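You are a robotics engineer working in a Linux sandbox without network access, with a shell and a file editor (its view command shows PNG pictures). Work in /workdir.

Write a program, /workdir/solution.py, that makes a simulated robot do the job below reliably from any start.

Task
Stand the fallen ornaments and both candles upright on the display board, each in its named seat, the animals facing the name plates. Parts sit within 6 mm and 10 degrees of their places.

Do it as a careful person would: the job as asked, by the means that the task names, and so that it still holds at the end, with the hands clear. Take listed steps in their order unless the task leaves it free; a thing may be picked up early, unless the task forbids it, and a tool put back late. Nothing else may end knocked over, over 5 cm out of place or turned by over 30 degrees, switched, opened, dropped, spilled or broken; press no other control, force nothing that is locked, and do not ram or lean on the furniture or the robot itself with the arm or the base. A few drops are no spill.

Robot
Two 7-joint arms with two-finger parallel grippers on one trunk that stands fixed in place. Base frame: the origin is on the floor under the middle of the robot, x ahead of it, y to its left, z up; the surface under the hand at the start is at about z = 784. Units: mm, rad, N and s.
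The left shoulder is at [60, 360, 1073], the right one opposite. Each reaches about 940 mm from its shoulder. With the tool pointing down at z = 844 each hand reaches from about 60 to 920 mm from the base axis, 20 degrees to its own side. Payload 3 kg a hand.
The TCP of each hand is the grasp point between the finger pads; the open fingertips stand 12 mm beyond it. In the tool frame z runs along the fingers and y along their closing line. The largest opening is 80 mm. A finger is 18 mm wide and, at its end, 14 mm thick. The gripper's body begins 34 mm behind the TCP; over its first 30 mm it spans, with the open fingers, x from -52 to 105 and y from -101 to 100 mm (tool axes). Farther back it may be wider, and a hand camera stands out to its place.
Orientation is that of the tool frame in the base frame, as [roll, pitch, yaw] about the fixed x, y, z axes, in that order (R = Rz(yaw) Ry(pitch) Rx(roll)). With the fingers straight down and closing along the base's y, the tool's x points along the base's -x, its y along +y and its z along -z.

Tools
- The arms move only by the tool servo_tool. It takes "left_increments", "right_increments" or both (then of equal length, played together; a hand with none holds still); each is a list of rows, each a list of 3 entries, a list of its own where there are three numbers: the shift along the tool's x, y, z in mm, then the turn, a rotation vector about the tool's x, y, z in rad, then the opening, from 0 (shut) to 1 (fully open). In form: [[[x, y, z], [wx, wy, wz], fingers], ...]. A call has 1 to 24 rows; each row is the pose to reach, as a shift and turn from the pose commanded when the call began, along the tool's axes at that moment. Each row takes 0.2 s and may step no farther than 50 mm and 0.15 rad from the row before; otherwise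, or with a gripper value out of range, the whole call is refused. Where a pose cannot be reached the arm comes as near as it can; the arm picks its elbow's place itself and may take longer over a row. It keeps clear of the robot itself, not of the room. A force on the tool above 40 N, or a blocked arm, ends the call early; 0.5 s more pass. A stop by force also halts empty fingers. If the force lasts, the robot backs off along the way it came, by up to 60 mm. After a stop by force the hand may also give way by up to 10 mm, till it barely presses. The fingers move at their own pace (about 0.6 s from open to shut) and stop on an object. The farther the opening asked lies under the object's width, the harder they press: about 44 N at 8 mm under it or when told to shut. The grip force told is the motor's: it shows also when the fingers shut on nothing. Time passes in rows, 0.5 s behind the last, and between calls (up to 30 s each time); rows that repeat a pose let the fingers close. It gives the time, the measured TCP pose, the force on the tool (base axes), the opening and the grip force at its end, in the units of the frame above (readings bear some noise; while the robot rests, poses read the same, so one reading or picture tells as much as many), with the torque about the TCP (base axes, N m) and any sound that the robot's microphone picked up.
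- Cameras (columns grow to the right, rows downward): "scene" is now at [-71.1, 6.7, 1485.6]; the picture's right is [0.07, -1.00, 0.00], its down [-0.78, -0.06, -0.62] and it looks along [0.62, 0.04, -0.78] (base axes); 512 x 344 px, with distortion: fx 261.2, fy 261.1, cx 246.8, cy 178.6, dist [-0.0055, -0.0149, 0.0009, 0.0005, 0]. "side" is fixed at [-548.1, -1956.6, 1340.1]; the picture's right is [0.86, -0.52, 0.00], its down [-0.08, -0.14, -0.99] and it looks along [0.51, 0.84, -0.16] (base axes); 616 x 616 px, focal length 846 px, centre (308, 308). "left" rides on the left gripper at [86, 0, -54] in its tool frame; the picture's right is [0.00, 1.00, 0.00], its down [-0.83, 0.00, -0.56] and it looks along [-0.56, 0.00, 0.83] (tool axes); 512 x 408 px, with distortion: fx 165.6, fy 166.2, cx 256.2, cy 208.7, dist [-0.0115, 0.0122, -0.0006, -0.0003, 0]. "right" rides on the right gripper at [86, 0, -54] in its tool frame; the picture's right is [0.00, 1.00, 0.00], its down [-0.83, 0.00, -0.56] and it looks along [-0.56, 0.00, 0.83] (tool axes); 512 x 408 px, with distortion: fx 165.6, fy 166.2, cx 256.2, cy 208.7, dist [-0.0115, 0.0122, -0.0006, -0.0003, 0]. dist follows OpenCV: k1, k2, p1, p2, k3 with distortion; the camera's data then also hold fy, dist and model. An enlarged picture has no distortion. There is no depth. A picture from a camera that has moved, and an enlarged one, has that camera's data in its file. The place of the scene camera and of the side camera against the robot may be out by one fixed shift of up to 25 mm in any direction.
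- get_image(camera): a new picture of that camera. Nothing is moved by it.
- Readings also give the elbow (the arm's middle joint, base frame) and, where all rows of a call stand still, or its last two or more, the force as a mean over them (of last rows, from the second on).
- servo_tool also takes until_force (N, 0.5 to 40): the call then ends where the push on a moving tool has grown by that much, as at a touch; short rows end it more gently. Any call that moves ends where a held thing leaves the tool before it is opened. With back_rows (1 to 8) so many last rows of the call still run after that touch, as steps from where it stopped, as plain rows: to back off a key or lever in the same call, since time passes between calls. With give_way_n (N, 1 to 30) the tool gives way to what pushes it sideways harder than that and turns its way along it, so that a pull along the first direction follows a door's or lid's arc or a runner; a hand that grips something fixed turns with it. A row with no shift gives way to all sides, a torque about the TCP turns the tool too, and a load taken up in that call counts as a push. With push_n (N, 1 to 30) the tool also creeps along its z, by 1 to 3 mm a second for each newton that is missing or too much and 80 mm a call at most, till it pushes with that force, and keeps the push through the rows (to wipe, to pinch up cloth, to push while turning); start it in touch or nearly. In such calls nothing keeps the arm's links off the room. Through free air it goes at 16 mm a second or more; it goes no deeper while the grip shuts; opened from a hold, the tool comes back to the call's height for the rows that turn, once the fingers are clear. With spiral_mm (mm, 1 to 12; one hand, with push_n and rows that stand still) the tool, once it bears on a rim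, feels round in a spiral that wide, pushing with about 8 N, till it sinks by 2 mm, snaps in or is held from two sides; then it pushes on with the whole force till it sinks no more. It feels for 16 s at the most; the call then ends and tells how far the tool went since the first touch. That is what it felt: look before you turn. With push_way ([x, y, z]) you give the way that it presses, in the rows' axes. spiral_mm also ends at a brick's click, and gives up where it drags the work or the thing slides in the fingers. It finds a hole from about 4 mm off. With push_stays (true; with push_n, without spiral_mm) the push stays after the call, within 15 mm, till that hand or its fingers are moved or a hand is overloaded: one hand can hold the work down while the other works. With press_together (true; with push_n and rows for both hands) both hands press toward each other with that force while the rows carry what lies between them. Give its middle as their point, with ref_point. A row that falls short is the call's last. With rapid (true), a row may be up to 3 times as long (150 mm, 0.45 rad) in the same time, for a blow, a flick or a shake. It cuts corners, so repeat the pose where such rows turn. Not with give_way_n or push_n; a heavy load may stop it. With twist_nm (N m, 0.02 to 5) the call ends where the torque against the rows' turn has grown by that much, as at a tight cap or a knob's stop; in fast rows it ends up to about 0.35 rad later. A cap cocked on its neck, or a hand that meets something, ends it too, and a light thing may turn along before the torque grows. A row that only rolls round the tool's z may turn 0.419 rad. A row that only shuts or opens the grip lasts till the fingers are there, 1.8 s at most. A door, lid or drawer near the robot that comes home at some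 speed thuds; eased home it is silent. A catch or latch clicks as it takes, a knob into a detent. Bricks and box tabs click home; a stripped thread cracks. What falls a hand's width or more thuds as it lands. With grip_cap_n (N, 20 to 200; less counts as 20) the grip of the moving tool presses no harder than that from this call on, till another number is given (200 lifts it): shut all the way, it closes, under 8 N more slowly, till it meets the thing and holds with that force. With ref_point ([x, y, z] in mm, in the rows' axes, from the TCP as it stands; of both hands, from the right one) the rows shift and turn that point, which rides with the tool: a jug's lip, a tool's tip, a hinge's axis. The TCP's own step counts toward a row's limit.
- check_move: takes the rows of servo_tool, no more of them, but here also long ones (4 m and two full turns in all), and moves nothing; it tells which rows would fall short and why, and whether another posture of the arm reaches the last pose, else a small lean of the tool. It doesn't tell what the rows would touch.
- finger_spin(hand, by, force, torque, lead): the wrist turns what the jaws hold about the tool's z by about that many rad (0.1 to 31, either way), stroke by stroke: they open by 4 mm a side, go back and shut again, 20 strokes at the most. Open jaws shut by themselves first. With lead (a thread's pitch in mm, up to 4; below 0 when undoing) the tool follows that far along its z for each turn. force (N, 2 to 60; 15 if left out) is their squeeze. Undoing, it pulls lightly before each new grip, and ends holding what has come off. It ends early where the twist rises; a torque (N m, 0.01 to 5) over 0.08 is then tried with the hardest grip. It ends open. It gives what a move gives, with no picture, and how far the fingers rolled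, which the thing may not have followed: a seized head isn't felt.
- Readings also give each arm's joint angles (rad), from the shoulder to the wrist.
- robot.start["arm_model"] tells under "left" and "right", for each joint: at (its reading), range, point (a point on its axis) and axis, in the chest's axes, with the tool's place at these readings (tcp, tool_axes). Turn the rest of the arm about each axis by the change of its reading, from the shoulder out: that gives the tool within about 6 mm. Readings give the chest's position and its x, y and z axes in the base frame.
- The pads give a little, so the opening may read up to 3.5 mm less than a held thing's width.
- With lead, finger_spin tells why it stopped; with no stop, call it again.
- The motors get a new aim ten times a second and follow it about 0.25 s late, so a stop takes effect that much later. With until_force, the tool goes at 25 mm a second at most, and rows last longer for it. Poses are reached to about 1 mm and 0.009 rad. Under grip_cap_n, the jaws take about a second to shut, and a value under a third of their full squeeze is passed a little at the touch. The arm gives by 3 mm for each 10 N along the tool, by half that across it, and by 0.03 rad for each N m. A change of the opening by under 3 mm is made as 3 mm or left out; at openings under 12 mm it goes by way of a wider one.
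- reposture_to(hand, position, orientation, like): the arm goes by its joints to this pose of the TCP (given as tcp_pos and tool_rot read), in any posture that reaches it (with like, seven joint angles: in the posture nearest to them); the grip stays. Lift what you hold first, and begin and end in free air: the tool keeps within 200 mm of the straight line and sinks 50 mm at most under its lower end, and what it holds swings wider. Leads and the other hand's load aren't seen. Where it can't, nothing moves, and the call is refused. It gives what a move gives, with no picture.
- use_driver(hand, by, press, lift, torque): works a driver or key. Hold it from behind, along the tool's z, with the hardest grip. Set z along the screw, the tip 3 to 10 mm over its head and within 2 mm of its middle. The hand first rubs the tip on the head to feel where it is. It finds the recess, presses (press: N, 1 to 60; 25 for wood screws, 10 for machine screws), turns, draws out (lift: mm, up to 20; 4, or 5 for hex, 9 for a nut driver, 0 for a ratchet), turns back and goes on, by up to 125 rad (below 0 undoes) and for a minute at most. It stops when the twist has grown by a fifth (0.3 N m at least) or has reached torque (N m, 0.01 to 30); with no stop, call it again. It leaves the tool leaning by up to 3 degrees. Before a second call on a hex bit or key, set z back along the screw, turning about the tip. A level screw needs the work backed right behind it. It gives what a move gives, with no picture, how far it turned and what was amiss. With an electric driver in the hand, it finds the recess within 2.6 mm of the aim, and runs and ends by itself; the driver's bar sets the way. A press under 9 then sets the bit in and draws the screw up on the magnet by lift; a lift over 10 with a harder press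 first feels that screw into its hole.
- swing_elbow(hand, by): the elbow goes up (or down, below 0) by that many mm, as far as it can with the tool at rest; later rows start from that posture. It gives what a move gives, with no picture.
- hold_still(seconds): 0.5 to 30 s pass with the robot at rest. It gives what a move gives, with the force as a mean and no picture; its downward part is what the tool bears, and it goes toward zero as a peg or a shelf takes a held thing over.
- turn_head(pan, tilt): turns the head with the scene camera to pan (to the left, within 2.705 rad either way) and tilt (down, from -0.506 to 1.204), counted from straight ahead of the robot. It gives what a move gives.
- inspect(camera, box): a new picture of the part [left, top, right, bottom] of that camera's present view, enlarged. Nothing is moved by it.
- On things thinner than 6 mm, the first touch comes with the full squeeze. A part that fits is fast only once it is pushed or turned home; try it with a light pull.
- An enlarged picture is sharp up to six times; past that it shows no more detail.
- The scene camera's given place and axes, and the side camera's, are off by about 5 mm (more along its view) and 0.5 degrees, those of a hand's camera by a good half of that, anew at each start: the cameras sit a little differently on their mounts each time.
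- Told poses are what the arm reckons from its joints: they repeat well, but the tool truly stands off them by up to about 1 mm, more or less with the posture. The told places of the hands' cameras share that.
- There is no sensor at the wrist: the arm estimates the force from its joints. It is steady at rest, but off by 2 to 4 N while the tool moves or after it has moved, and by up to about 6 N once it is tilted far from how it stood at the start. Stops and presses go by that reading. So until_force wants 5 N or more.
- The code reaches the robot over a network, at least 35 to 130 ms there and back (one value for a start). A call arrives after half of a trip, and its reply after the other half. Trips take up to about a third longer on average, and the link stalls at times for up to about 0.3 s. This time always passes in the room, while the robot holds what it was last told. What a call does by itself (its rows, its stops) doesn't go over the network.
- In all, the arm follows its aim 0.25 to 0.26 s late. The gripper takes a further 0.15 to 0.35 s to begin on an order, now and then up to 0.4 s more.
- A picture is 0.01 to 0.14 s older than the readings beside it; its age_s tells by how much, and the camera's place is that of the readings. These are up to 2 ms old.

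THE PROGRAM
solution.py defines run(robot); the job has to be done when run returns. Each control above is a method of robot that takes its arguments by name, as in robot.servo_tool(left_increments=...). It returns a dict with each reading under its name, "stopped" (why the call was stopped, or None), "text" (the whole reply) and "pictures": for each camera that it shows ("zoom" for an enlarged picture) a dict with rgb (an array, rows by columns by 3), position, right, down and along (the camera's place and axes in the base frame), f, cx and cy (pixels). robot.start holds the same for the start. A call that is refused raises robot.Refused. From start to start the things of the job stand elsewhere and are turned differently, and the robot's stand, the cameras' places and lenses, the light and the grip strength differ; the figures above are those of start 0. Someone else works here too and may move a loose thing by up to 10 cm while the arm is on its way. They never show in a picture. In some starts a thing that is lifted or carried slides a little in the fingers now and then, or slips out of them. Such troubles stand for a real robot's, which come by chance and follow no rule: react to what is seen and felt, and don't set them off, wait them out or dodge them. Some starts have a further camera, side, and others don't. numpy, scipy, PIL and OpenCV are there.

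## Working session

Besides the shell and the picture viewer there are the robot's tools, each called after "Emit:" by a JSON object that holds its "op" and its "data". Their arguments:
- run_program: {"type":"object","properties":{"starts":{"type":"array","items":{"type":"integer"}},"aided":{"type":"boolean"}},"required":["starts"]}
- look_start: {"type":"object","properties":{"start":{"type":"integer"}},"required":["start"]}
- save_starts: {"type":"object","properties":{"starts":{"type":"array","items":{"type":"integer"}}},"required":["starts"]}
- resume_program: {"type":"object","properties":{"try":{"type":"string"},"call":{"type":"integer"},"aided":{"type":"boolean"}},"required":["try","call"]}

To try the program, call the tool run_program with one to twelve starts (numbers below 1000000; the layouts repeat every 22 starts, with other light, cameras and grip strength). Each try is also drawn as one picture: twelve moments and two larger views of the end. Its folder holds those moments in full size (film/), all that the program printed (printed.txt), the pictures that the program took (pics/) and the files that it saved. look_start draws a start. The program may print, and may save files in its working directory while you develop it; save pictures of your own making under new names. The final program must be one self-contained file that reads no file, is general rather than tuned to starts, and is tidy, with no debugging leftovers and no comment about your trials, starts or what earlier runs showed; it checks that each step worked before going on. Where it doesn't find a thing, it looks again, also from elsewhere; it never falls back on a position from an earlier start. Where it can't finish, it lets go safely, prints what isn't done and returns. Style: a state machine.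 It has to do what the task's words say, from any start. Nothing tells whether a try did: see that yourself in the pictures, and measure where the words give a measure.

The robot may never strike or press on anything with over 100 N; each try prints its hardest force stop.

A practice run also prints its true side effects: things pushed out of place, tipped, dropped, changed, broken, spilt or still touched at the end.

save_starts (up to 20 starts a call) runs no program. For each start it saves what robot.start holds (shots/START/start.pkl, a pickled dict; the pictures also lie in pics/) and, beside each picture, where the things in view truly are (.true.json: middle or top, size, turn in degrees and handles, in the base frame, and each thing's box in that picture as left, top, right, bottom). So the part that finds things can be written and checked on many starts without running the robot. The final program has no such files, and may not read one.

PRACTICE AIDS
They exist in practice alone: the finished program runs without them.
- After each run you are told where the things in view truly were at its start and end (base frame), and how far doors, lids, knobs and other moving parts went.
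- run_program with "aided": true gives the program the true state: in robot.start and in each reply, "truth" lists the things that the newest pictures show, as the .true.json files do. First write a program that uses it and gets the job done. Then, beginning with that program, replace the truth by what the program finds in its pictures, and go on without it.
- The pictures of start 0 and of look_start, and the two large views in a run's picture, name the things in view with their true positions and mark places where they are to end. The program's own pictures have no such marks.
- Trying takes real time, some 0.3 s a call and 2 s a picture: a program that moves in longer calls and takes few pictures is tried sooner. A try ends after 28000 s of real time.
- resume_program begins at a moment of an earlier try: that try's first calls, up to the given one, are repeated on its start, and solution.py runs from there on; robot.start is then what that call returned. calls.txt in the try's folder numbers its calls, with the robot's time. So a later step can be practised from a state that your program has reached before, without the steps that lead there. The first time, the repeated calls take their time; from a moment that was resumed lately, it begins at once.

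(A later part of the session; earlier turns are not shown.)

```bash
cd /workdir && wc -l src/*.py dev/*.py && cat tools/build.sh tools/run.sh && cat src/10_geometry.py src/30_arm.py
```

```text
   147 src/10_geometry.py
   155 src/30_arm.py
   237 src/35_shapes.py
    43 src/36_room.py
   224 src/40_hand.py
   152 src/50_camera.py
    94 src/52_board.py
   164 src/54_finder.py
    73 src/60_cell.py
    71 src/62_reach.py
    76 src/64_survey.py
   149 src/66_search.py
   229 src/70_plans.py
   150 src/80_skills.py
   164 src/90_job.py
    58 dev/base.py
    24 dev/collect.py
    12 dev/common.py
    20 dev/e1.py
    16 dev/e2.py
    18 dev/e3.py
    26 dev/e4.py
    33 dev/e5.py
    13 dev/e6.py
    20 dev/e7.py
    12 dev/ev1.py
    43 dev/f1.py
    24 dev/fake.py
    47 dev/kin.py
    20 dev/minicell.py
    52 dev/offline.py
    33 dev/plan0.py
    16 dev/record.py
    71 dev/trace.py
    15 dev/view.py
  2701 total
#!/bin/bash
# usage: tools/build.sh [dev files] : solution.py from the modules and optional dev files
cat /workdir/src/*.py "$@" > /workdir/solution.py; python3 -m py_compile /workdir/solution.py && wc -l /workdir/solution.py
#!/bin/bash
# usage: tools/run.sh script.py args : runs the script after all modules and the offline helpers
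f=$1; shift; cat /workdir/src/*.py /workdir/dev/offline.py /workdir/dev/fake.py $f > /tmp/all_$$.py; OMP_NUM_THREADS=1 OPENBLAS_NUM_THREADS=1 python3 /tmp/all_$$.py "$@"
import functools
import itertools
import math

import cv2
import numpy as np
from scipy import ndimage
from scipy.sparse.csgraph import dijkstra
from scipy.spatial.distance import cdist
from scipy.spatial.transform import Rotation


class Trouble(Exception):
    """A step did not work; the state machine recovers and looks again."""


# ------------------------------------------------------------------ geometry

DEG = math.pi / 180
X, Y, Z = np.eye(3)
HANDS = ("left", "right")


def unit(v):
    v = np.asarray(v, float)
    return v / np.linalg.norm(v, axis=-1, keepdims=True)


def turn(axis, degrees):
    return Rotation.from_rotvec(np.asarray(axis, float) * degrees * DEG).as_matrix()


def rotvec(matrix):
    return Rotation.from_matrix(matrix).as_rotvec()


def pose(rotation=None, position=(0, 0, 0)):
    result = np.eye(4)
    if rotation is not None:
        result[:3, :3] = rotation
    result[:3, 3] = position
    return result


def inverse(frame):
    return np.linalg.inv(frame)


def apply(frames, points):
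    """Points (n, 3) or one point through one frame or a stack of frames."""
    points = np.asarray(points, float)
    moved = np.atleast_2d(points) @ np.swapaxes(frames[..., :3, :3], -1, -2) + frames[..., None, :3, 3]
    return moved[..., 0, :] if points.ndim == 1 else moved


def shifted(frame, shift):
    """The frame moved along the base axes."""
    return pose(None, shift) @ frame


def backed(tool, distance):
    """The tool drawn back along its fingers."""
    return tool @ pose(None, (0, 0, -distance))


def twist(change):
    """A small motion from a shift and a rotation vector."""
    return pose(Rotation.from_rotvec(change[3:]).as_matrix(), change[:3])


def difference(a, b, at=(0, 0, 0)):
    """Distance in mm (of the point 'at') and angle in degrees between two frames."""
    angle = np.linalg.norm(rotvec(a[:3, :3].T @ b[:3, :3])) / DEG
    return float(np.linalg.norm(apply(a, at) - apply(b, at))), float(angle)


def tool_pose(position, approach, closing):
    z = unit(approach)
    y = unit(closing - z * np.dot(closing, z))
    return pose(np.column_stack([np.cross(y, z), y, z]), position)


def looking(eye, target):
    """A frame at the eye whose z points at the target."""
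    sight = unit(target - eye)
    return tool_pose(eye, sight, np.eye(3)[np.abs(sight).argmin()])


def hanging(position, yaw=0, lean=0):
    """The tool pointing down, turned about the vertical and leant toward its camera."""
    return pose(turn(Z, yaw) @ turn(Y, 180 - lean), position)


class Boxes:
    """Oriented boxes, each given as (frame, lower corner, upper corner)."""

    def __init__(self, boxes):
        self.boxes = [(frame, np.array(low, float), np.array(high, float)) for frame, low, high in boxes]
        self.axes = np.hstack([frame[:3, :3] for frame, _, _ in self.boxes])
        self.offset = np.hstack([apply(frame, (low + high) / 2) @ frame[:3, :3] for frame, low, high in self.boxes])
        self.half = np.array([(high - low) / 2 for _, low, high in self.boxes])

    def distance(self, points):
        """Signed distance of each point to the nearest box."""
        out = np.abs(points @ self.axes - self.offset).reshape(points.shape[:-1] + self.half.shape) - self.half
        deepest = np.maximum(np.maximum(out[..., 0], out[..., 1]), out[..., 2])
        out = np.maximum(out, 0)
        return (np.sqrt(np.einsum("...i,...i->...", out, out)) + np.minimum(deepest, 0)).min(-1)

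    def cut(self, eye, points, grow):
        """Whether a box, grown a little, lies between the eye and each point."""
        start = (eye @ self.axes - self.offset).reshape(self.half.shape)
        way = ((points - eye) @ self.axes).reshape((-1,) + self.half.shape)
        way[way == 0] = 1e-9
        middle, spread = -start / way, (self.half + grow) / np.abs(way)
        enter, leave = (middle - spread).max(2), (middle + spread).min(2)
        return ((enter < leave) & (enter > 0) & (enter < 1.02)).any(1)

    def edge_points(self, spacing):
        points = []
        for frame, low, high in self.boxes:
            counts = np.ceil((high - low) / spacing).astype(int) + 1
            grid = np.array(list(itertools.product(*map(np.linspace, low, high, counts))))
            points.append(apply(frame, grid[((grid == low) | (grid == high)).sum(1) >= 2]))
        return np.vstack(points)

    def moved(self, frame):
        return [(frame @ own, low, high) for own, low, high in self.boxes]


def move_balls(frames, balls):
    centres = apply(frames, balls[:, :3])
    return np.concatenate([centres, np.broadcast_to(balls[:, 3:], centres.shape[:-1] + (1,))], -1)


def screened(eye, points, balls):
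    """Whether a ball lies between the eye and each point."""
    centres, ranges = balls[:, :3] - eye, np.linalg.norm(points - eye, axis=1, keepdims=True)
    along = ((points - eye) / ranges) @ centres.T
    return (((centres ** 2).sum(1) - along ** 2 < (balls[:, 3] + 1) ** 2) & (along > 0) & (along < ranges)).any(1)


def ball_gaps(moving, fixed):
    """Least gap between each set of moving balls (n, k, 4) and the fixed balls (m, 4)."""
    flat = moving.reshape(-1, 4)
    gaps = (cdist(flat[:, :3], fixed[:, :3]) - fixed[:, 3]).min(1) - flat[:, 3]
    return gaps.reshape(moving.shape[:2]).min(1)


# ------------------------------------------------------- the robot's own body

OPENING = 80.0
PAD_MIDDLE = 3.0
WRIST_BALLS = np.array([(0, 0, -135, 46), (0, 0, -175, 46), (0, 0, -210, 47), (42, 55, -140, 30),
                        (42, -55, -140, 30), (0, 80, -120, 16), (0, -80, -120, 16)], float)


class Gripper:
    """The hand's outline in its tool frame, for one opening."""

    known = {}

    def __init__(self, opening):
        half, same = opening / 2, np.eye(4)
        fingers = [(side, low, high) for side in (same, pose(turn(Z, 180))) for low, high in (
            ((-9, half, -7), (9, half + 14, 12)),
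            ((-10, half + 3, -15), (10, half + 20, -7)),
            ((-10.5, half + 3, -34), (10.5, half + 26.5, -15)))]
        palm = [(same, (-20, -101, -46), (20, 101, -34))]
        body = [(same, (-25, -102, -114), (25, 102, -46)),
                (same, (-53, -16, -84), (-25, 16, -41)),
                (pose(turn(Y, -34), (90.5, 0, -64.5)), (-12.5, -16, -16), (12.5, 16, 16)),
                (pose(turn(Y, -21), (52, 0, -82)), (-30, -7, -7), (30, 7, 7))]
        self.in_view = Boxes(fingers + palm)
        self.boxes = Boxes(fingers + palm + body)
        self.points = np.pad(self.boxes.edge_points(26), ((0, 0), (0, 1)))
        self.fine_points = np.pad(self.boxes.edge_points(6), ((0, 0), (0, 1)))

    @classmethod
    def at(cls, opening):
        opening = round(float(np.clip(opening, 0, OPENING)))
        if opening not in cls.known:
            cls.known[opening] = cls(opening)
        return cls.known[opening]


class Obstacles:
    """Boxes and balls that a hand, its arm and its load have to keep clear of."""

    def __init__(self, boxes, balls):
        self.boxes = Boxes(boxes)
        self.balls = np.vstack(list(balls) + [[(0, 0, -1e4, 0)]])

    def near(self, balls, reach=60):
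        centres, radii = balls[..., :3].reshape(-1, 3), balls[..., 3:].reshape(-1, 1)
        low, high = (centres - radii).min(0) - reach, (centres + radii).max(0) + reach
        inside = ((self.balls[:, :3] + self.balls[:, 3:] > low) & (self.balls[:, :3] - self.balls[:, 3:] < high)).all(1)
        inside[-1] = True
        return self.balls[inside]

    def ball_gap(self, balls):
        """Clearance of each set of balls (n, k, 4)."""
        to_boxes = (self.boxes.distance(balls[..., :3]) - balls[..., 3]).min(1)
        return np.minimum(to_boxes, ball_gaps(balls, self.near(balls)))

    def hand_gap(self, tools, opening):
        """Clearance of the gripper and its wrist at each tool pose (n, 4, 4)."""
        gripper = Gripper.at(opening)
        points = move_balls(tools, gripper.points)
        near = self.near(points)
        to_balls = (gripper.boxes.distance(apply(inverse(tools), near[:, :3])) - near[:, 3]).min(1)
        to_boxes = self.boxes.distance(points[..., :3]).min(1)
        return np.minimum(np.minimum(to_balls, to_boxes), self.ball_gap(move_balls(tools, WRIST_BALLS)))


class Arm:
    """Kinematics and rough outline of one arm, from the robot's arm model."""

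    REST = np.array([0, -0.3, 0, 2.2, 0, 1.2, -0.4])
    STIFFNESS = np.array([0.05, 0.1, 0.6, 0, 0.1, 0, 0.02])

    def __init__(self, model, chest):
        self.at = np.array(model["at"])
        self.low, self.high = np.array(model["range"]).T
        self.points = apply(chest, model["point"])
        self.axes = unit(model["axis"]) @ chest[:3, :3].T
        self.tool = chest @ pose(Rotation.from_matrix(np.array(model["tool_axes"]).T).as_matrix(), model["tcp"])
        self.cross = np.array([np.cross(np.eye(3), axis) for axis in self.axes])
        self.shoulder = self.points[1]
        self.column = np.array([(*(self.shoulder - Z * drop), radius)
                                for drop, radius in ((0, 125), (110, 70), (190, 75), (270, 100))])
        upper, elbow, wrist = self.points[2], self.points[3], self.points[4]
        back = self.axes[4] * np.sign(self.axes[4] @ (elbow - wrist))
        inward = -self.axes[5] * np.sign(self.shoulder[1])
        balls = [(2, self.shoulder + (upper - self.shoulder) * t, 66) for t in (0.45, 0.75)]
        balls += [(3, elbow + self.axes[3] * side, 62) for side in (-50, 50)]
        balls += [(4, wrist + back * along + inward * side, radius) for along, side, radius in (
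            (330, 0, 62), (270, 0, 60), (215, 15, 60), (165, 60, 50), (115, 82, 44), (65, 88, 46),
            (0, 78, 55), (0, 30, 56), (0, 0, 54))]
        self.link = np.array([link for link, _, _ in balls])
        self.balls = np.array([(*centre, radius) for _, centre, radius in balls])

    def links(self, joints):
        """Motion of each link from the model's posture: (n, 7, 4, 4) for joints (n, 7)."""
        angle = (joints - self.at)[..., None, None]
        steps = np.zeros(joints.shape + (4, 4))
        steps[..., :3, :3] = np.eye(3) + np.sin(angle) * self.cross + (1 - np.cos(angle)) * (self.cross @ self.cross)
        steps[..., :3, 3] = self.points - np.einsum("nkij,kj->nki", steps[..., :3, :3], self.points)
        steps[..., 3, 3] = 1
        for k in range(1, 7):
            steps[:, k] = steps[:, k - 1] @ steps[:, k]
        return steps

    def outline(self, joints):
        """Tool poses and the balls of the links."""
        links = self.links(joints)
        own = links[:, self.link]
        balls = np.tile(self.balls, (len(joints), 1, 1))
        balls[..., :3] = np.einsum("nkij,kj->nki", own[..., :3, :3], self.balls[:, :3]) + own[..., :3, 3]
        return links[:, 6] @ self.tool, balls

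    def refine(self, tools, joints, rounds, relax):
        """Damped least squares from the given joints; returns the joints and which of them arrived."""
        joints = joints.copy()
        for k in range(rounds):
            links = self.links(joints)
            now = links[:, 6] @ self.tool
            error = np.hstack([(tools[:, :3, 3] - now[:, :3, 3]) / 300,
                               rotvec(tools[:, :3, :3] @ np.swapaxes(now[:, :3, :3], 1, 2))])
            axes = np.einsum("nkij,kj->nki", links[..., :3, :3], self.axes)
            points = np.einsum("nkij,kj->nki", links[..., :3, :3], self.points) + links[..., :3, 3]
            jacobian = np.concatenate([np.cross(axes, now[:, None, :3, 3] - points) / 300, axes], 2)
            pull = np.zeros_like(joints)
            if relax and k < rounds - 6:
                pull = 0.6 * self.STIFFNESS * (self.REST - joints)
                pull += np.maximum(0, self.low + 0.4 - joints) - np.maximum(0, joints - self.high + 0.4)
            rest = error - np.einsum("nki,nk->ni", jacobian, pull)
            solved = np.linalg.solve(np.swapaxes(jacobian, 1, 2) @ jacobian + 1e-3 * np.eye(6), rest[..., None])
            step = pull + (jacobian @ solved)[..., 0]
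            step *= np.minimum(1, 0.5 / np.maximum(np.abs(step).max(1, keepdims=True), 1e-9))
            joints = np.clip(joints + step, self.low + 0.08, self.high - 0.08)
        return joints, np.linalg.norm(error, axis=1) < 0.003

    def postures(self, tools):
        """Several postures for each tool pose (n, k, 7) and their costs (n, k), infinite where there is none."""
        seeds = np.array([(0, 0.1, 0, 2.0, q5, 1.2, q7) for q5 in (-1.2, 1.2) for q7 in (-2.6, -0.8, 1.0)])
        seeds = np.tile(seeds, (len(tools), 1, 1))
        wrist = apply(tools, (0, 0, -200)) - self.shoulder
        seeds[..., 0] = np.arctan2(wrist[:, 1], wrist[:, 0])[:, None] * self.axes[0, 2]
        joints, found = self.refine(np.repeat(tools, seeds.shape[1], 0), seeds.reshape(-1, 7), 32, True)
        return joints.reshape(seeds.shape), np.where(found, self.awkwardness(joints), np.inf).reshape(seeds.shape[:2])

    def awkwardness(self, joints):
        slack = np.minimum(joints - self.low, self.high - joints)
        stretched = np.maximum(0, 0.9 - joints[..., 3])
        return ((self.STIFFNESS * (joints - self.REST) ** 2).sum(-1)
                + 20 * (np.maximum(0, 0.4 - slack) ** 2).sum(-1) + 20 * stretched ** 2)

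    def follow(self, joints, tools):
        """Joints along a run of tool poses, or None where the arm cannot follow."""
        path, found = self.refine(tools, np.tile(joints, (len(tools), 1)), 14, False)
        return path if found.all() else None
```

```bash
cd /workdir && cat src/35_shapes.py src/36_room.py
```

```text
# ------------------------------------------------------- the things of the job

ONE, PAIR, ROUND, SQUARE = range(4)
ALL_ROUND, HALF_ROUND = range(0, 360, 10), range(0, 181, 10)
SIDE_RESTS = ((0, 0), (88, 0), (-88, 0), (113, -4), (-113, -4), (180, -6), (0, 40))


class Grasp:
    """A tool pose in a thing's own frame, with the width that the fingers meet there and what using it costs."""

    def __init__(self, tool, width, cost=0.0):
        self.tool, self.width, self.cost = tool, width, cost
        self.opening = min(OPENING, 2 * math.ceil((width + 9) / 2))
        self.lean = math.acos(np.clip(-tool[2, 2], -1, 1)) / DEG

    def headroom(self):
        """How far the hand stays above the ground when the thing stands upright."""
        balls = move_balls(self.tool, np.vstack([Gripper.at(self.opening).points, WRIST_BALLS]))
        return (balls[:, 2] - balls[:, 3]).min()


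class Shape:
    """A thing's form. Each part is the hull of some spheres (x, y, z, radius) and has one colour.

    The origin is the middle of the footprint, z is up and x is where an animal looks. Rests are the
    (roll, pitch) at which it can lie; the sign is the colour that it is spotted by. A grip is a point,
    a closing line, the angles about that line to come from, and a cost. A disc (z, radius, up or down)
    is a pale round face.
    """

    def __init__(self, parts, sign, rests, grips, folds=1, foliage=(), discs=()):
        self.sign, self.grips, self.folds, self.leafy = sign, grips, folds, bool(foliage)
        self.rests = [turn(Y, pitch) @ turn(X, roll) for roll, pitch in rests]
        self.discs = discs
        self.foliage = np.array(foliage, float).reshape(-1, 4)
        self.parts, balls = [], [self.foliage]
        for colour, kind, spheres in parts:
            spheres = np.array(spheres, float)
            if kind in (ONE, PAIR):
                for side in (1, -1)[:1 + kind]:
                    self.parts.append((colour, spheres * (1, side, 1, 1)))
                    balls += [self.strung(a, b) for a, b in itertools.combinations_with_replacement(self.parts[-1][1], 2)]
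            else:
                self.parts.append((colour, np.vstack([self.ring(sphere, kind, 32 if kind == ROUND else 4) for sphere in spheres])))
                balls.append(self.packed(spheres[0], spheres[-1], kind))
        self.spheres = np.vstack([spheres for _, spheres in self.parts])
        self.balls = np.unique(np.vstack(balls).round(2), axis=0)
        low, high = (self.spheres[:, :3] - self.spheres[:, 3:]).min(0), (self.spheres[:, :3] + self.spheres[:, 3:]).max(0)
        self.centre, self.radius, self.height = (low + high) / 2, np.linalg.norm(high - low) / 2, high[2]
        self.least_width = (high - low).min()
        marked = np.vstack([self.foliage] + [spheres for colour, spheres in self.parts if colour == sign])
        self.sign_centre = np.average(marked[:, :3], 0, marked[:, 3] ** 2)

    @staticmethod
    def strung(a, b):
        return np.linspace(a, b, 1 + math.ceil(np.linalg.norm((a - b)[:3]) / max(5, 0.8 * min(a[3], b[3]))))

    @staticmethod
    def ring(sphere, kind, count):
        angles = (np.arange(count) / count + 1 / 8) * 2 * math.pi
        around = np.column_stack([np.cos(angles), np.sin(angles)])
        if kind == SQUARE:
            around /= np.abs(around).max(1, keepdims=True)
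        return np.hstack([around * sphere[0], np.tile(sphere[2:], (count, 1))])

    def packed(self, bottom, top, kind, radius=7.0):
        """Balls that line the walls of a round or square part."""
        bottom, top = [np.array([x + r - radius, 0, z + end * (r - radius), radius])
                       for (x, _, z, r), end in ((bottom, -1), (top, 1))]
        if top[2] < bottom[2]:
            return np.zeros((0, 4))
        layers = np.linspace(bottom, top, 2 + int((top[2] - bottom[2]) / 12))
        return np.vstack([self.ring(layer, kind, 8 if top[0] < 13 else 16) for layer in layers])

    def silhouettes(self, local, count):
        """Each part's silhouette for an eye that sees the thing at this pose: corners and supporting lines."""
        angles = np.arange(count) * 2 * math.pi / count
        ways = np.column_stack([np.cos(angles), np.sin(angles)])
        centres, radii = apply(local, self.spheres[:, :3]), self.spheres[:, 3:]
        along, depth = centres[:, :2] @ ways.T, np.maximum(centres[:, 2:], radii + 1)
        reach = (along * depth + radii * np.sqrt(along ** 2 + depth ** 2 - radii ** 2)) / (depth ** 2 - radii ** 2)
        ends = np.cumsum([0] + [len(spheres) for _, spheres in self.parts])
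        outermost = np.array([first + reach[first:end].argmax(0) for first, end in zip(ends, ends[1:])])
        lines = reach[outermost, np.arange(count)]
        normals = unit(np.dstack([np.broadcast_to(ways, lines.shape + (2,)), -lines]))
        return centres[outermost] + normals * radii[outermost], lines, ways

    def outline(self, frame, eye, spacing=1.5):
        """Points on the outline as seen from the eye, their outward normals and the part that each belongs to."""
        sight = looking(eye, apply(frame, self.centre))
        corners, lines, ways = self.silhouettes(inverse(sight) @ frame, 48)
        sides = (np.roll(corners, -1, 1) - corners).reshape(-1, 3)
        normals = np.cross(sides, unit(corners.reshape(-1, 3)))
        lengths = np.linalg.norm(normals, axis=1)
        ends = np.cumsum(lengths)
        stations = np.arange(spacing / 2, ends[-1], spacing)
        side = np.searchsorted(ends, stations)
        points = corners.reshape(-1, 3)[side] + sides[side] * (1 - (ends[side] - stations) / lengths[side])[:, None]
        part = side // len(ways)
        outside = (((points[:, :2] / points[:, 2:]) @ ways.T)[:, None] - lines).max(2) * points[:, 2:]
        outside[np.arange(len(points)), part] = 1
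        free = outside.min(1) > 0.05
        pieces = [(apply(sight, points[free]), unit(normals[side[free]]) @ sight[:3, :3].T, part[free])]
        for rim in self.disc_rims(frame, eye):
            across = unit(np.cross(np.roll(rim, -1, 0) - np.roll(rim, 1, 0), rim - eye))
            pieces.append((rim, across, np.full(len(rim), len(self.parts))))
        return [np.concatenate(column) for column in zip(*pieces)]

    def disc_rims(self, frame, eye):
        """The rims of the discs that face the eye."""
        own = apply(inverse(frame), eye)
        return [apply(frame, self.ring((radius, 0, z, 0), ROUND, 48)[:, :3])
                for z, radius, facing in self.discs if unit(own - Z * z)[2] * facing > 0.2]

    def lowest(self, frame):
        """Height of the lowest point, foliage aside."""
        return float((apply(frame, self.spheres[:, :3])[:, 2] - self.spheres[:, 3]).min())

    def resting(self, rotation, place):
        """The pose with this rotation that has its centre over a place on the ground."""
        frame = pose(rotation, np.asarray(place, float) - rotation @ self.centre)
        return shifted(frame, Z * (place[2] - self.lowest(frame)))

    def variants(self, frame):
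        """All poses that cannot be told from this one."""
        count = 1 if self.leafy else self.folds
        if self.discs and abs(frame[2, 2]) < 0.7:
            frame = tool_pose(frame[:3, 3], frame[:3, 2], Z)
        return np.array([frame @ pose(turn(Z, 360 * k / count)) for k in range(count)])

    def grasps(self):
        """All ways to grip along the grips that keep the hand clear of the thing."""
        found = []
        for point, closing, angles, cost in self.grips:
            across = unit(np.cross(closing, np.cross(-Z if abs(closing[2]) < 0.7 else Y, closing)))
            for angle, flip, shallow in itertools.product(angles, (1, -1), (0, 3.5)):
                tool = backed(tool_pose(point, turn(closing, angle) @ across, closing * flip), PAD_MIDDLE + shallow)
                balls = move_balls(inverse(tool), self.balls)
                outside = np.maximum(np.abs(balls[:, [0, 2]] - (0, PAD_MIDDLE)) - 9, 0)
                bulge = balls[:, 3] ** 2 - (outside ** 2).sum(1)
                sides, bulge = balls[bulge > 0, 1], np.sqrt(bulge[bulge > 0])
                if not len(sides):
                    continue
                low, high = (sides - bulge).min(), (sides + bulge).max()
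                grasp = Grasp(tool @ pose(None, Y * (low + high) / 2), high - low, cost + shallow / 20)
                balls[:, 1] -= (low + high) / 2
                swept = np.vstack([balls + (0, 0, back, 0) for back in (0, 8, 16, 28)])
                slack = (Gripper.at(grasp.opening).boxes.distance(swept[:, :3]) - swept[:, 3]).min()
                pinched = (Gripper.at(grasp.width + 1).boxes.distance(balls[:, :3]) - balls[:, 3]).min()
                if slack > 1.5 and pinched > -0.5 and abs(low + high) < 10:
                    grasp.cost += max(0, 4 - slack) / 3
                    found.append(grasp)
        return found


def animal_grips(hip, waist, shoulder, height):
    """By the flanks, or from back to belly between the legs."""
    flanks = [((x, 0, height), Y, ALL_ROUND, abs(x - waist) / 60) for x in np.linspace(hip, shoulder, 5)]
    return flanks + [((waist, 0, height), turn(X, roll) @ Z, ALL_ROUND, abs(roll) / 100) for roll in range(-40, 41, 10)]


def pot_grips():
    """From each of the four sides, almost level, under the leaves."""
    return [(turn(Z, yaw) @ (-19.5, 0, z), turn(Z, yaw) @ Y, (-90, -84, -78), (62 - z) / 100)
            for yaw in range(0, 360, 90) for z in (24, 30, 40, 62)]


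SHAPES = {
    "lion": Shape([
        ("ochre", ONE, [(-19.5, 0, 37.3, 10.8), (17.1, 0, 38.1, 13.6), (-27.7, 0, 39.8, 4.0)]),
        ("brown", ONE, [(31.0, 0, 45.4, 15.6)]),
        ("ochre", ONE, [(43.1, 0, 46.5, 9.1), (53.3, 0, 42.3, 4.8)]),
        ("ochre", PAIR, [(-21.4, 9.9, 29.1, 5.4), (-21.0, 9.8, 4.4, 4.0)]),
        ("ochre", PAIR, [(21.1, 9.6, 30.0, 5.4), (21.1, 9.4, 4.4, 4.0)]),
        ("ochre", ONE, [(-30.4, 0, 42.3, 1.5), (-41.4, 0, 21.8, 2.5)])],
        "ochre", SIDE_RESTS, animal_grips(-23, 0, 8, 36)),
    "panda": Shape([
        ("white", ONE, [(-15.3, 0, 35.0, 15.4), (7.4, 0, 35.9, 16.2)]),
        ("black", ONE, [(19.5, 0, 35.4, 16.8)]),
        ("white", ONE, [(42.0, 0, 40.4, 12.9), (52.5, 0, 37.3, 6.3), (37.2, 0, 40.0, 11.0)]),
        ("black", PAIR, [(41.8, 8.1, 53.1, 3.3)]),
        ("black", PAIR, [(-18.8, 9.4, 23.9, 6.8), (-19.2, 9.4, 6.0, 5.4)]),
        ("black", PAIR, [(19.7, 9.6, 28.0, 7.5), (19.3, 9.6, 6.0, 5.4)]),
        ("black", ONE, [(-10.8, 0, 28.2, 9.8), (13.2, 0, 28.2, 9.7)])],
        "black", SIDE_RESTS, animal_grips(-21, 0, 24, 35)),
    "rhino": Shape([
        ("slate", ONE, [(-17.2, 0, 36.9, 16.2), (19.1, 0, 37.1, 17.3)]),
        ("slate", ONE, [(31.8, 0, 36.5, 12.6), (54.1, 0, 28.8, 7.4)]),
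        ("slate", ONE, [(56.8, 0, 34.9, 3.4), (62.8, 0, 48.7, 0.9)]),
        ("slate", PAIR, [(36.2, 6.5, 50.7, 1.8)]),
        ("slate", PAIR, [(-19.9, 11.0, 30.6, 8.5), (-20.1, 11.1, 6.3, 5.8)]),
        ("slate", PAIR, [(19.9, 10.9, 31.0, 8.6), (20.0, 11.1, 6.3, 5.8)]),
        ("slate", ONE, [(-33.1, 0, 42.2, 2.0), (-37.2, 0, 28.3, 1.8)])],
        "slate", SIDE_RESTS, animal_grips(-23, 0, 23, 35)),
    "tiger": Shape([
        ("orange", ONE, [(-28.3, 0, 40.2, 12.5), (13.8, 0, 37.4, 14.0)]),
        ("orange", PAIR, [(19.5, 5.1, 50.6, 6.9), (18.8, 9.0, 33.0, 7.0)]),
        ("orange", ONE, [(28.6, 0, 38.5, 13.5), (45.5, 0, 40.7, 10.3)]),
        ("orange", ONE, [(53.3, 0, 41.4, 13.4), (65.8, 0, 35.2, 6.2)]),
        ("orange", PAIR, [(45.4, 12.2, 56.3, 3.4), (48.0, 8.0, 50.0, 3.6)]),
        ("orange", PAIR, [(18.5, 9.0, 32.9, 6.7), (23.1, 8.8, 5.0, 3.7)]),
        ("orange", PAIR, [(23.5, 8.6, 4.0, 4.0), (28.1, 8.3, 3.0, 2.8)]),
        ("orange", ONE, [(-29.3, 7.6, 38.0, 8.9), (-22.5, 9.3, 21.1, 5.8)]),
        ("orange", ONE, [(-23.1, 10.0, 20.9, 4.5), (-30.1, 9.5, 13.9, 3.5), (-29.6, 10.2, 4.0, 4.0)]),
        ("orange", ONE, [(-29.2, 9.9, 4.0, 4.0), (-22.9, 9.5, 3.4, 3.4)]),
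        ("orange", ONE, [(-29.9, -8.2, 37.9, 10.4), (-26.5, -9.6, 22.7, 5.5)]),
        ("orange", ONE, [(-26.6, -9.8, 22.2, 4.4), (-35.9, -10.7, 13.9, 3.3), (-34.6, -10.0, 3.9, 3.9)]),
        ("orange", ONE, [(-34.5, -9.7, 4.1, 4.1), (-28.0, -10.1, 3.4, 3.2)]),
        ("orange", ONE, [(-40.2, 0, 44.9, 2.8), (-47.3, 0, 38.2, 2.7)]),
        ("orange", ONE, [(-47.2, 0, 38.0, 2.4), (-53.9, 0, 18.3, 2.4)]),
        ("orange", ONE, [(-53.5, 0, 17.7, 2.1), (-64.7, 0, 13.2, 2.2)])],
        "orange", SIDE_RESTS, animal_grips(-30, -3, 23, 38)),
    "candle": Shape(
        [("gold", ROUND, [(21.5, 0, 2.5, 2.5), (24.7, 0, 61.2, 0.5)])],
        "gold", ((0, 0), (-88, 0), (180, 0)),
        [((0, 0, z), X, HALF_ROUND, abs(z - 33) / 40) for z in (31, 40, 47)] + [((0, 0, 31), Z, (0,), 1.0)],
        folds=12, discs=((0, 15.3, -1), (61.7, 23.4, 1))),
    "spray": Shape([
        ("green", SQUARE, [(15.9, 0, 1.5, 1.5), (16.1, 0, 28.0, 1.5)]),
        ("white", SQUARE, [(16.1, 0, 30.0, 1.5), (16.1, 0, 79.2, 1.5)]),
        ("grey", ROUND, [(10.9, 0, 82.0, 1.2), (10.1, 0, 105.8, 2.0)])],
        "green", ((0, 0), (90, 0)),
        [((0, 0, z), X, HALF_ROUND, abs(z - 46) / 60) for z in (46, 60, 73)], folds=4),
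    "flowers": Shape(
        [("white", SQUARE, [(24.0, 0, 3.0, 3.0), (33.2, 0, 78.0, 3.0)])],
        "leaf", ((0, 0), (0, 84)), pot_grips(), folds=4,
        foliage=[(-49, -10, 95, 14), (-2, -36, 98, 18), (10, 0, 114, 33), (-86, -4, 131, 36), (-41, 16, 135, 51),
                 (-34, 64, 138, 29), (-86, -56, 142, 24), (-142, -36, 150, 20), (-34, -88, 154, 27), (-30, -4, 162, 63),
                 (-96, 12, 168, 48), (-2, -36, 182, 50), (-90, -72, 194, 36), (-106, -136, 198, 27), (-58, -100, 210, 42),
                 (-58, 48, 210, 40), (-16, -114, 222, 42), (-22, 0, 226, 74), (-86, -160, 234, 23), (-134, -144, 240, 36),
                 (-46, -12, 238, 58), (18, -60, 242, 39), (18, 84, 262, 23), (-76, -128, 270, 30), (2, -44, 270, 56),
                 (10, -120, 274, 21), (-18, -32, 282, 49), (26, -76, 298, 40), (34, 62, 302, 32), (18, 0, 294, 44)]),
}


# ---------------------------------------------- the board and the room round it
# Places are in the board's frame: origin in the middle of its top, x away from the name plates.

TABLE_HEIGHT = 784.0
BOARD_HALF = np.array([65.0, 340.0])
BOARD_THICKNESS = 17.0
POCKET_DEPTH, FELT_DEPTH = 6.0, 3.2
PLATE_X, PLATE_Z, PLATE_HALF = -51.8, 1.0, np.array([9.5, 34.6])
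SEAT_X = 11.1
TABLE_TOP = (((-340, -380), (417, 385)), ((-340, 0), (-20, 520)))
FURNITURE = (
    ((-333, -369, -800), (417, 1200, -BOARD_THICKNESS)),                      # table
    ((*-BOARD_HALF, -BOARD_THICKNESS), (*BOARD_HALF, 0)),                     # board
    ((412, -1500, -800), (700, 1500, 1500)),                                  # wall
    ((-28, 377, -20), (417, 513, 1500)),                                      # pillar
    ((-90, 505, -20), (417, 1200, 1500)),                                     # other people's things
    ((200, -1500, -800), (417, -495, -40)),                                   # dresser
    ((355, -1500, -40), (417, -495, 1500)),                                   # mirror
    ((220, -1500, 140), (417, -510, 1500)))                                   # curtain
BEHIND_BOARD = ((70, -480, -20), (417, 385, 205))
FRESHENER = Shape.strung(np.array([0, 0, 20, 46]), np.array([0, 0, 185, 46]))
ROBOT_STAND = ((-400, -500, 0), (170, 500, 742))                              # in the base frame


class Seat:
    def __init__(self, name, y, length, width):
        self.name, self.centre, self.half = name, np.array([SEAT_X, y, 0.0]), np.array([length, width]) / 2
        self.round = name == "candle"

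    def poses(self, board):
        """The ways in which its thing may stand in it; an animal has one, facing the name plate."""
        folds = SHAPES[self.name].folds
        return np.array([board @ pose(turn(Z, 180 + 360 * k / folds), self.centre - Z * POCKET_DEPTH) for k in range(folds)])


SEATS = [Seat("spray", 291.1, 38.9, 38.9), Seat("panda", 207.7, 54.9, 36.4), Seat("rhino", 124.3, 57.9, 39.4),
         Seat("candle", 40.8, 53.4, 53.4), Seat("candle", -42.7, 53.4, 53.4), Seat("lion", -124.2, 57.4, 31.4),
         Seat("tiger", -201.8, 88.4, 33.4), Seat("flowers", -297.6, 59.9, 59.9)]

# The pot comes last, because its flowers overhang the seats beside it.
ORDER = ("panda", "rhino", "lion", "spray", "candle", "candle", "tiger", "flowers")
```

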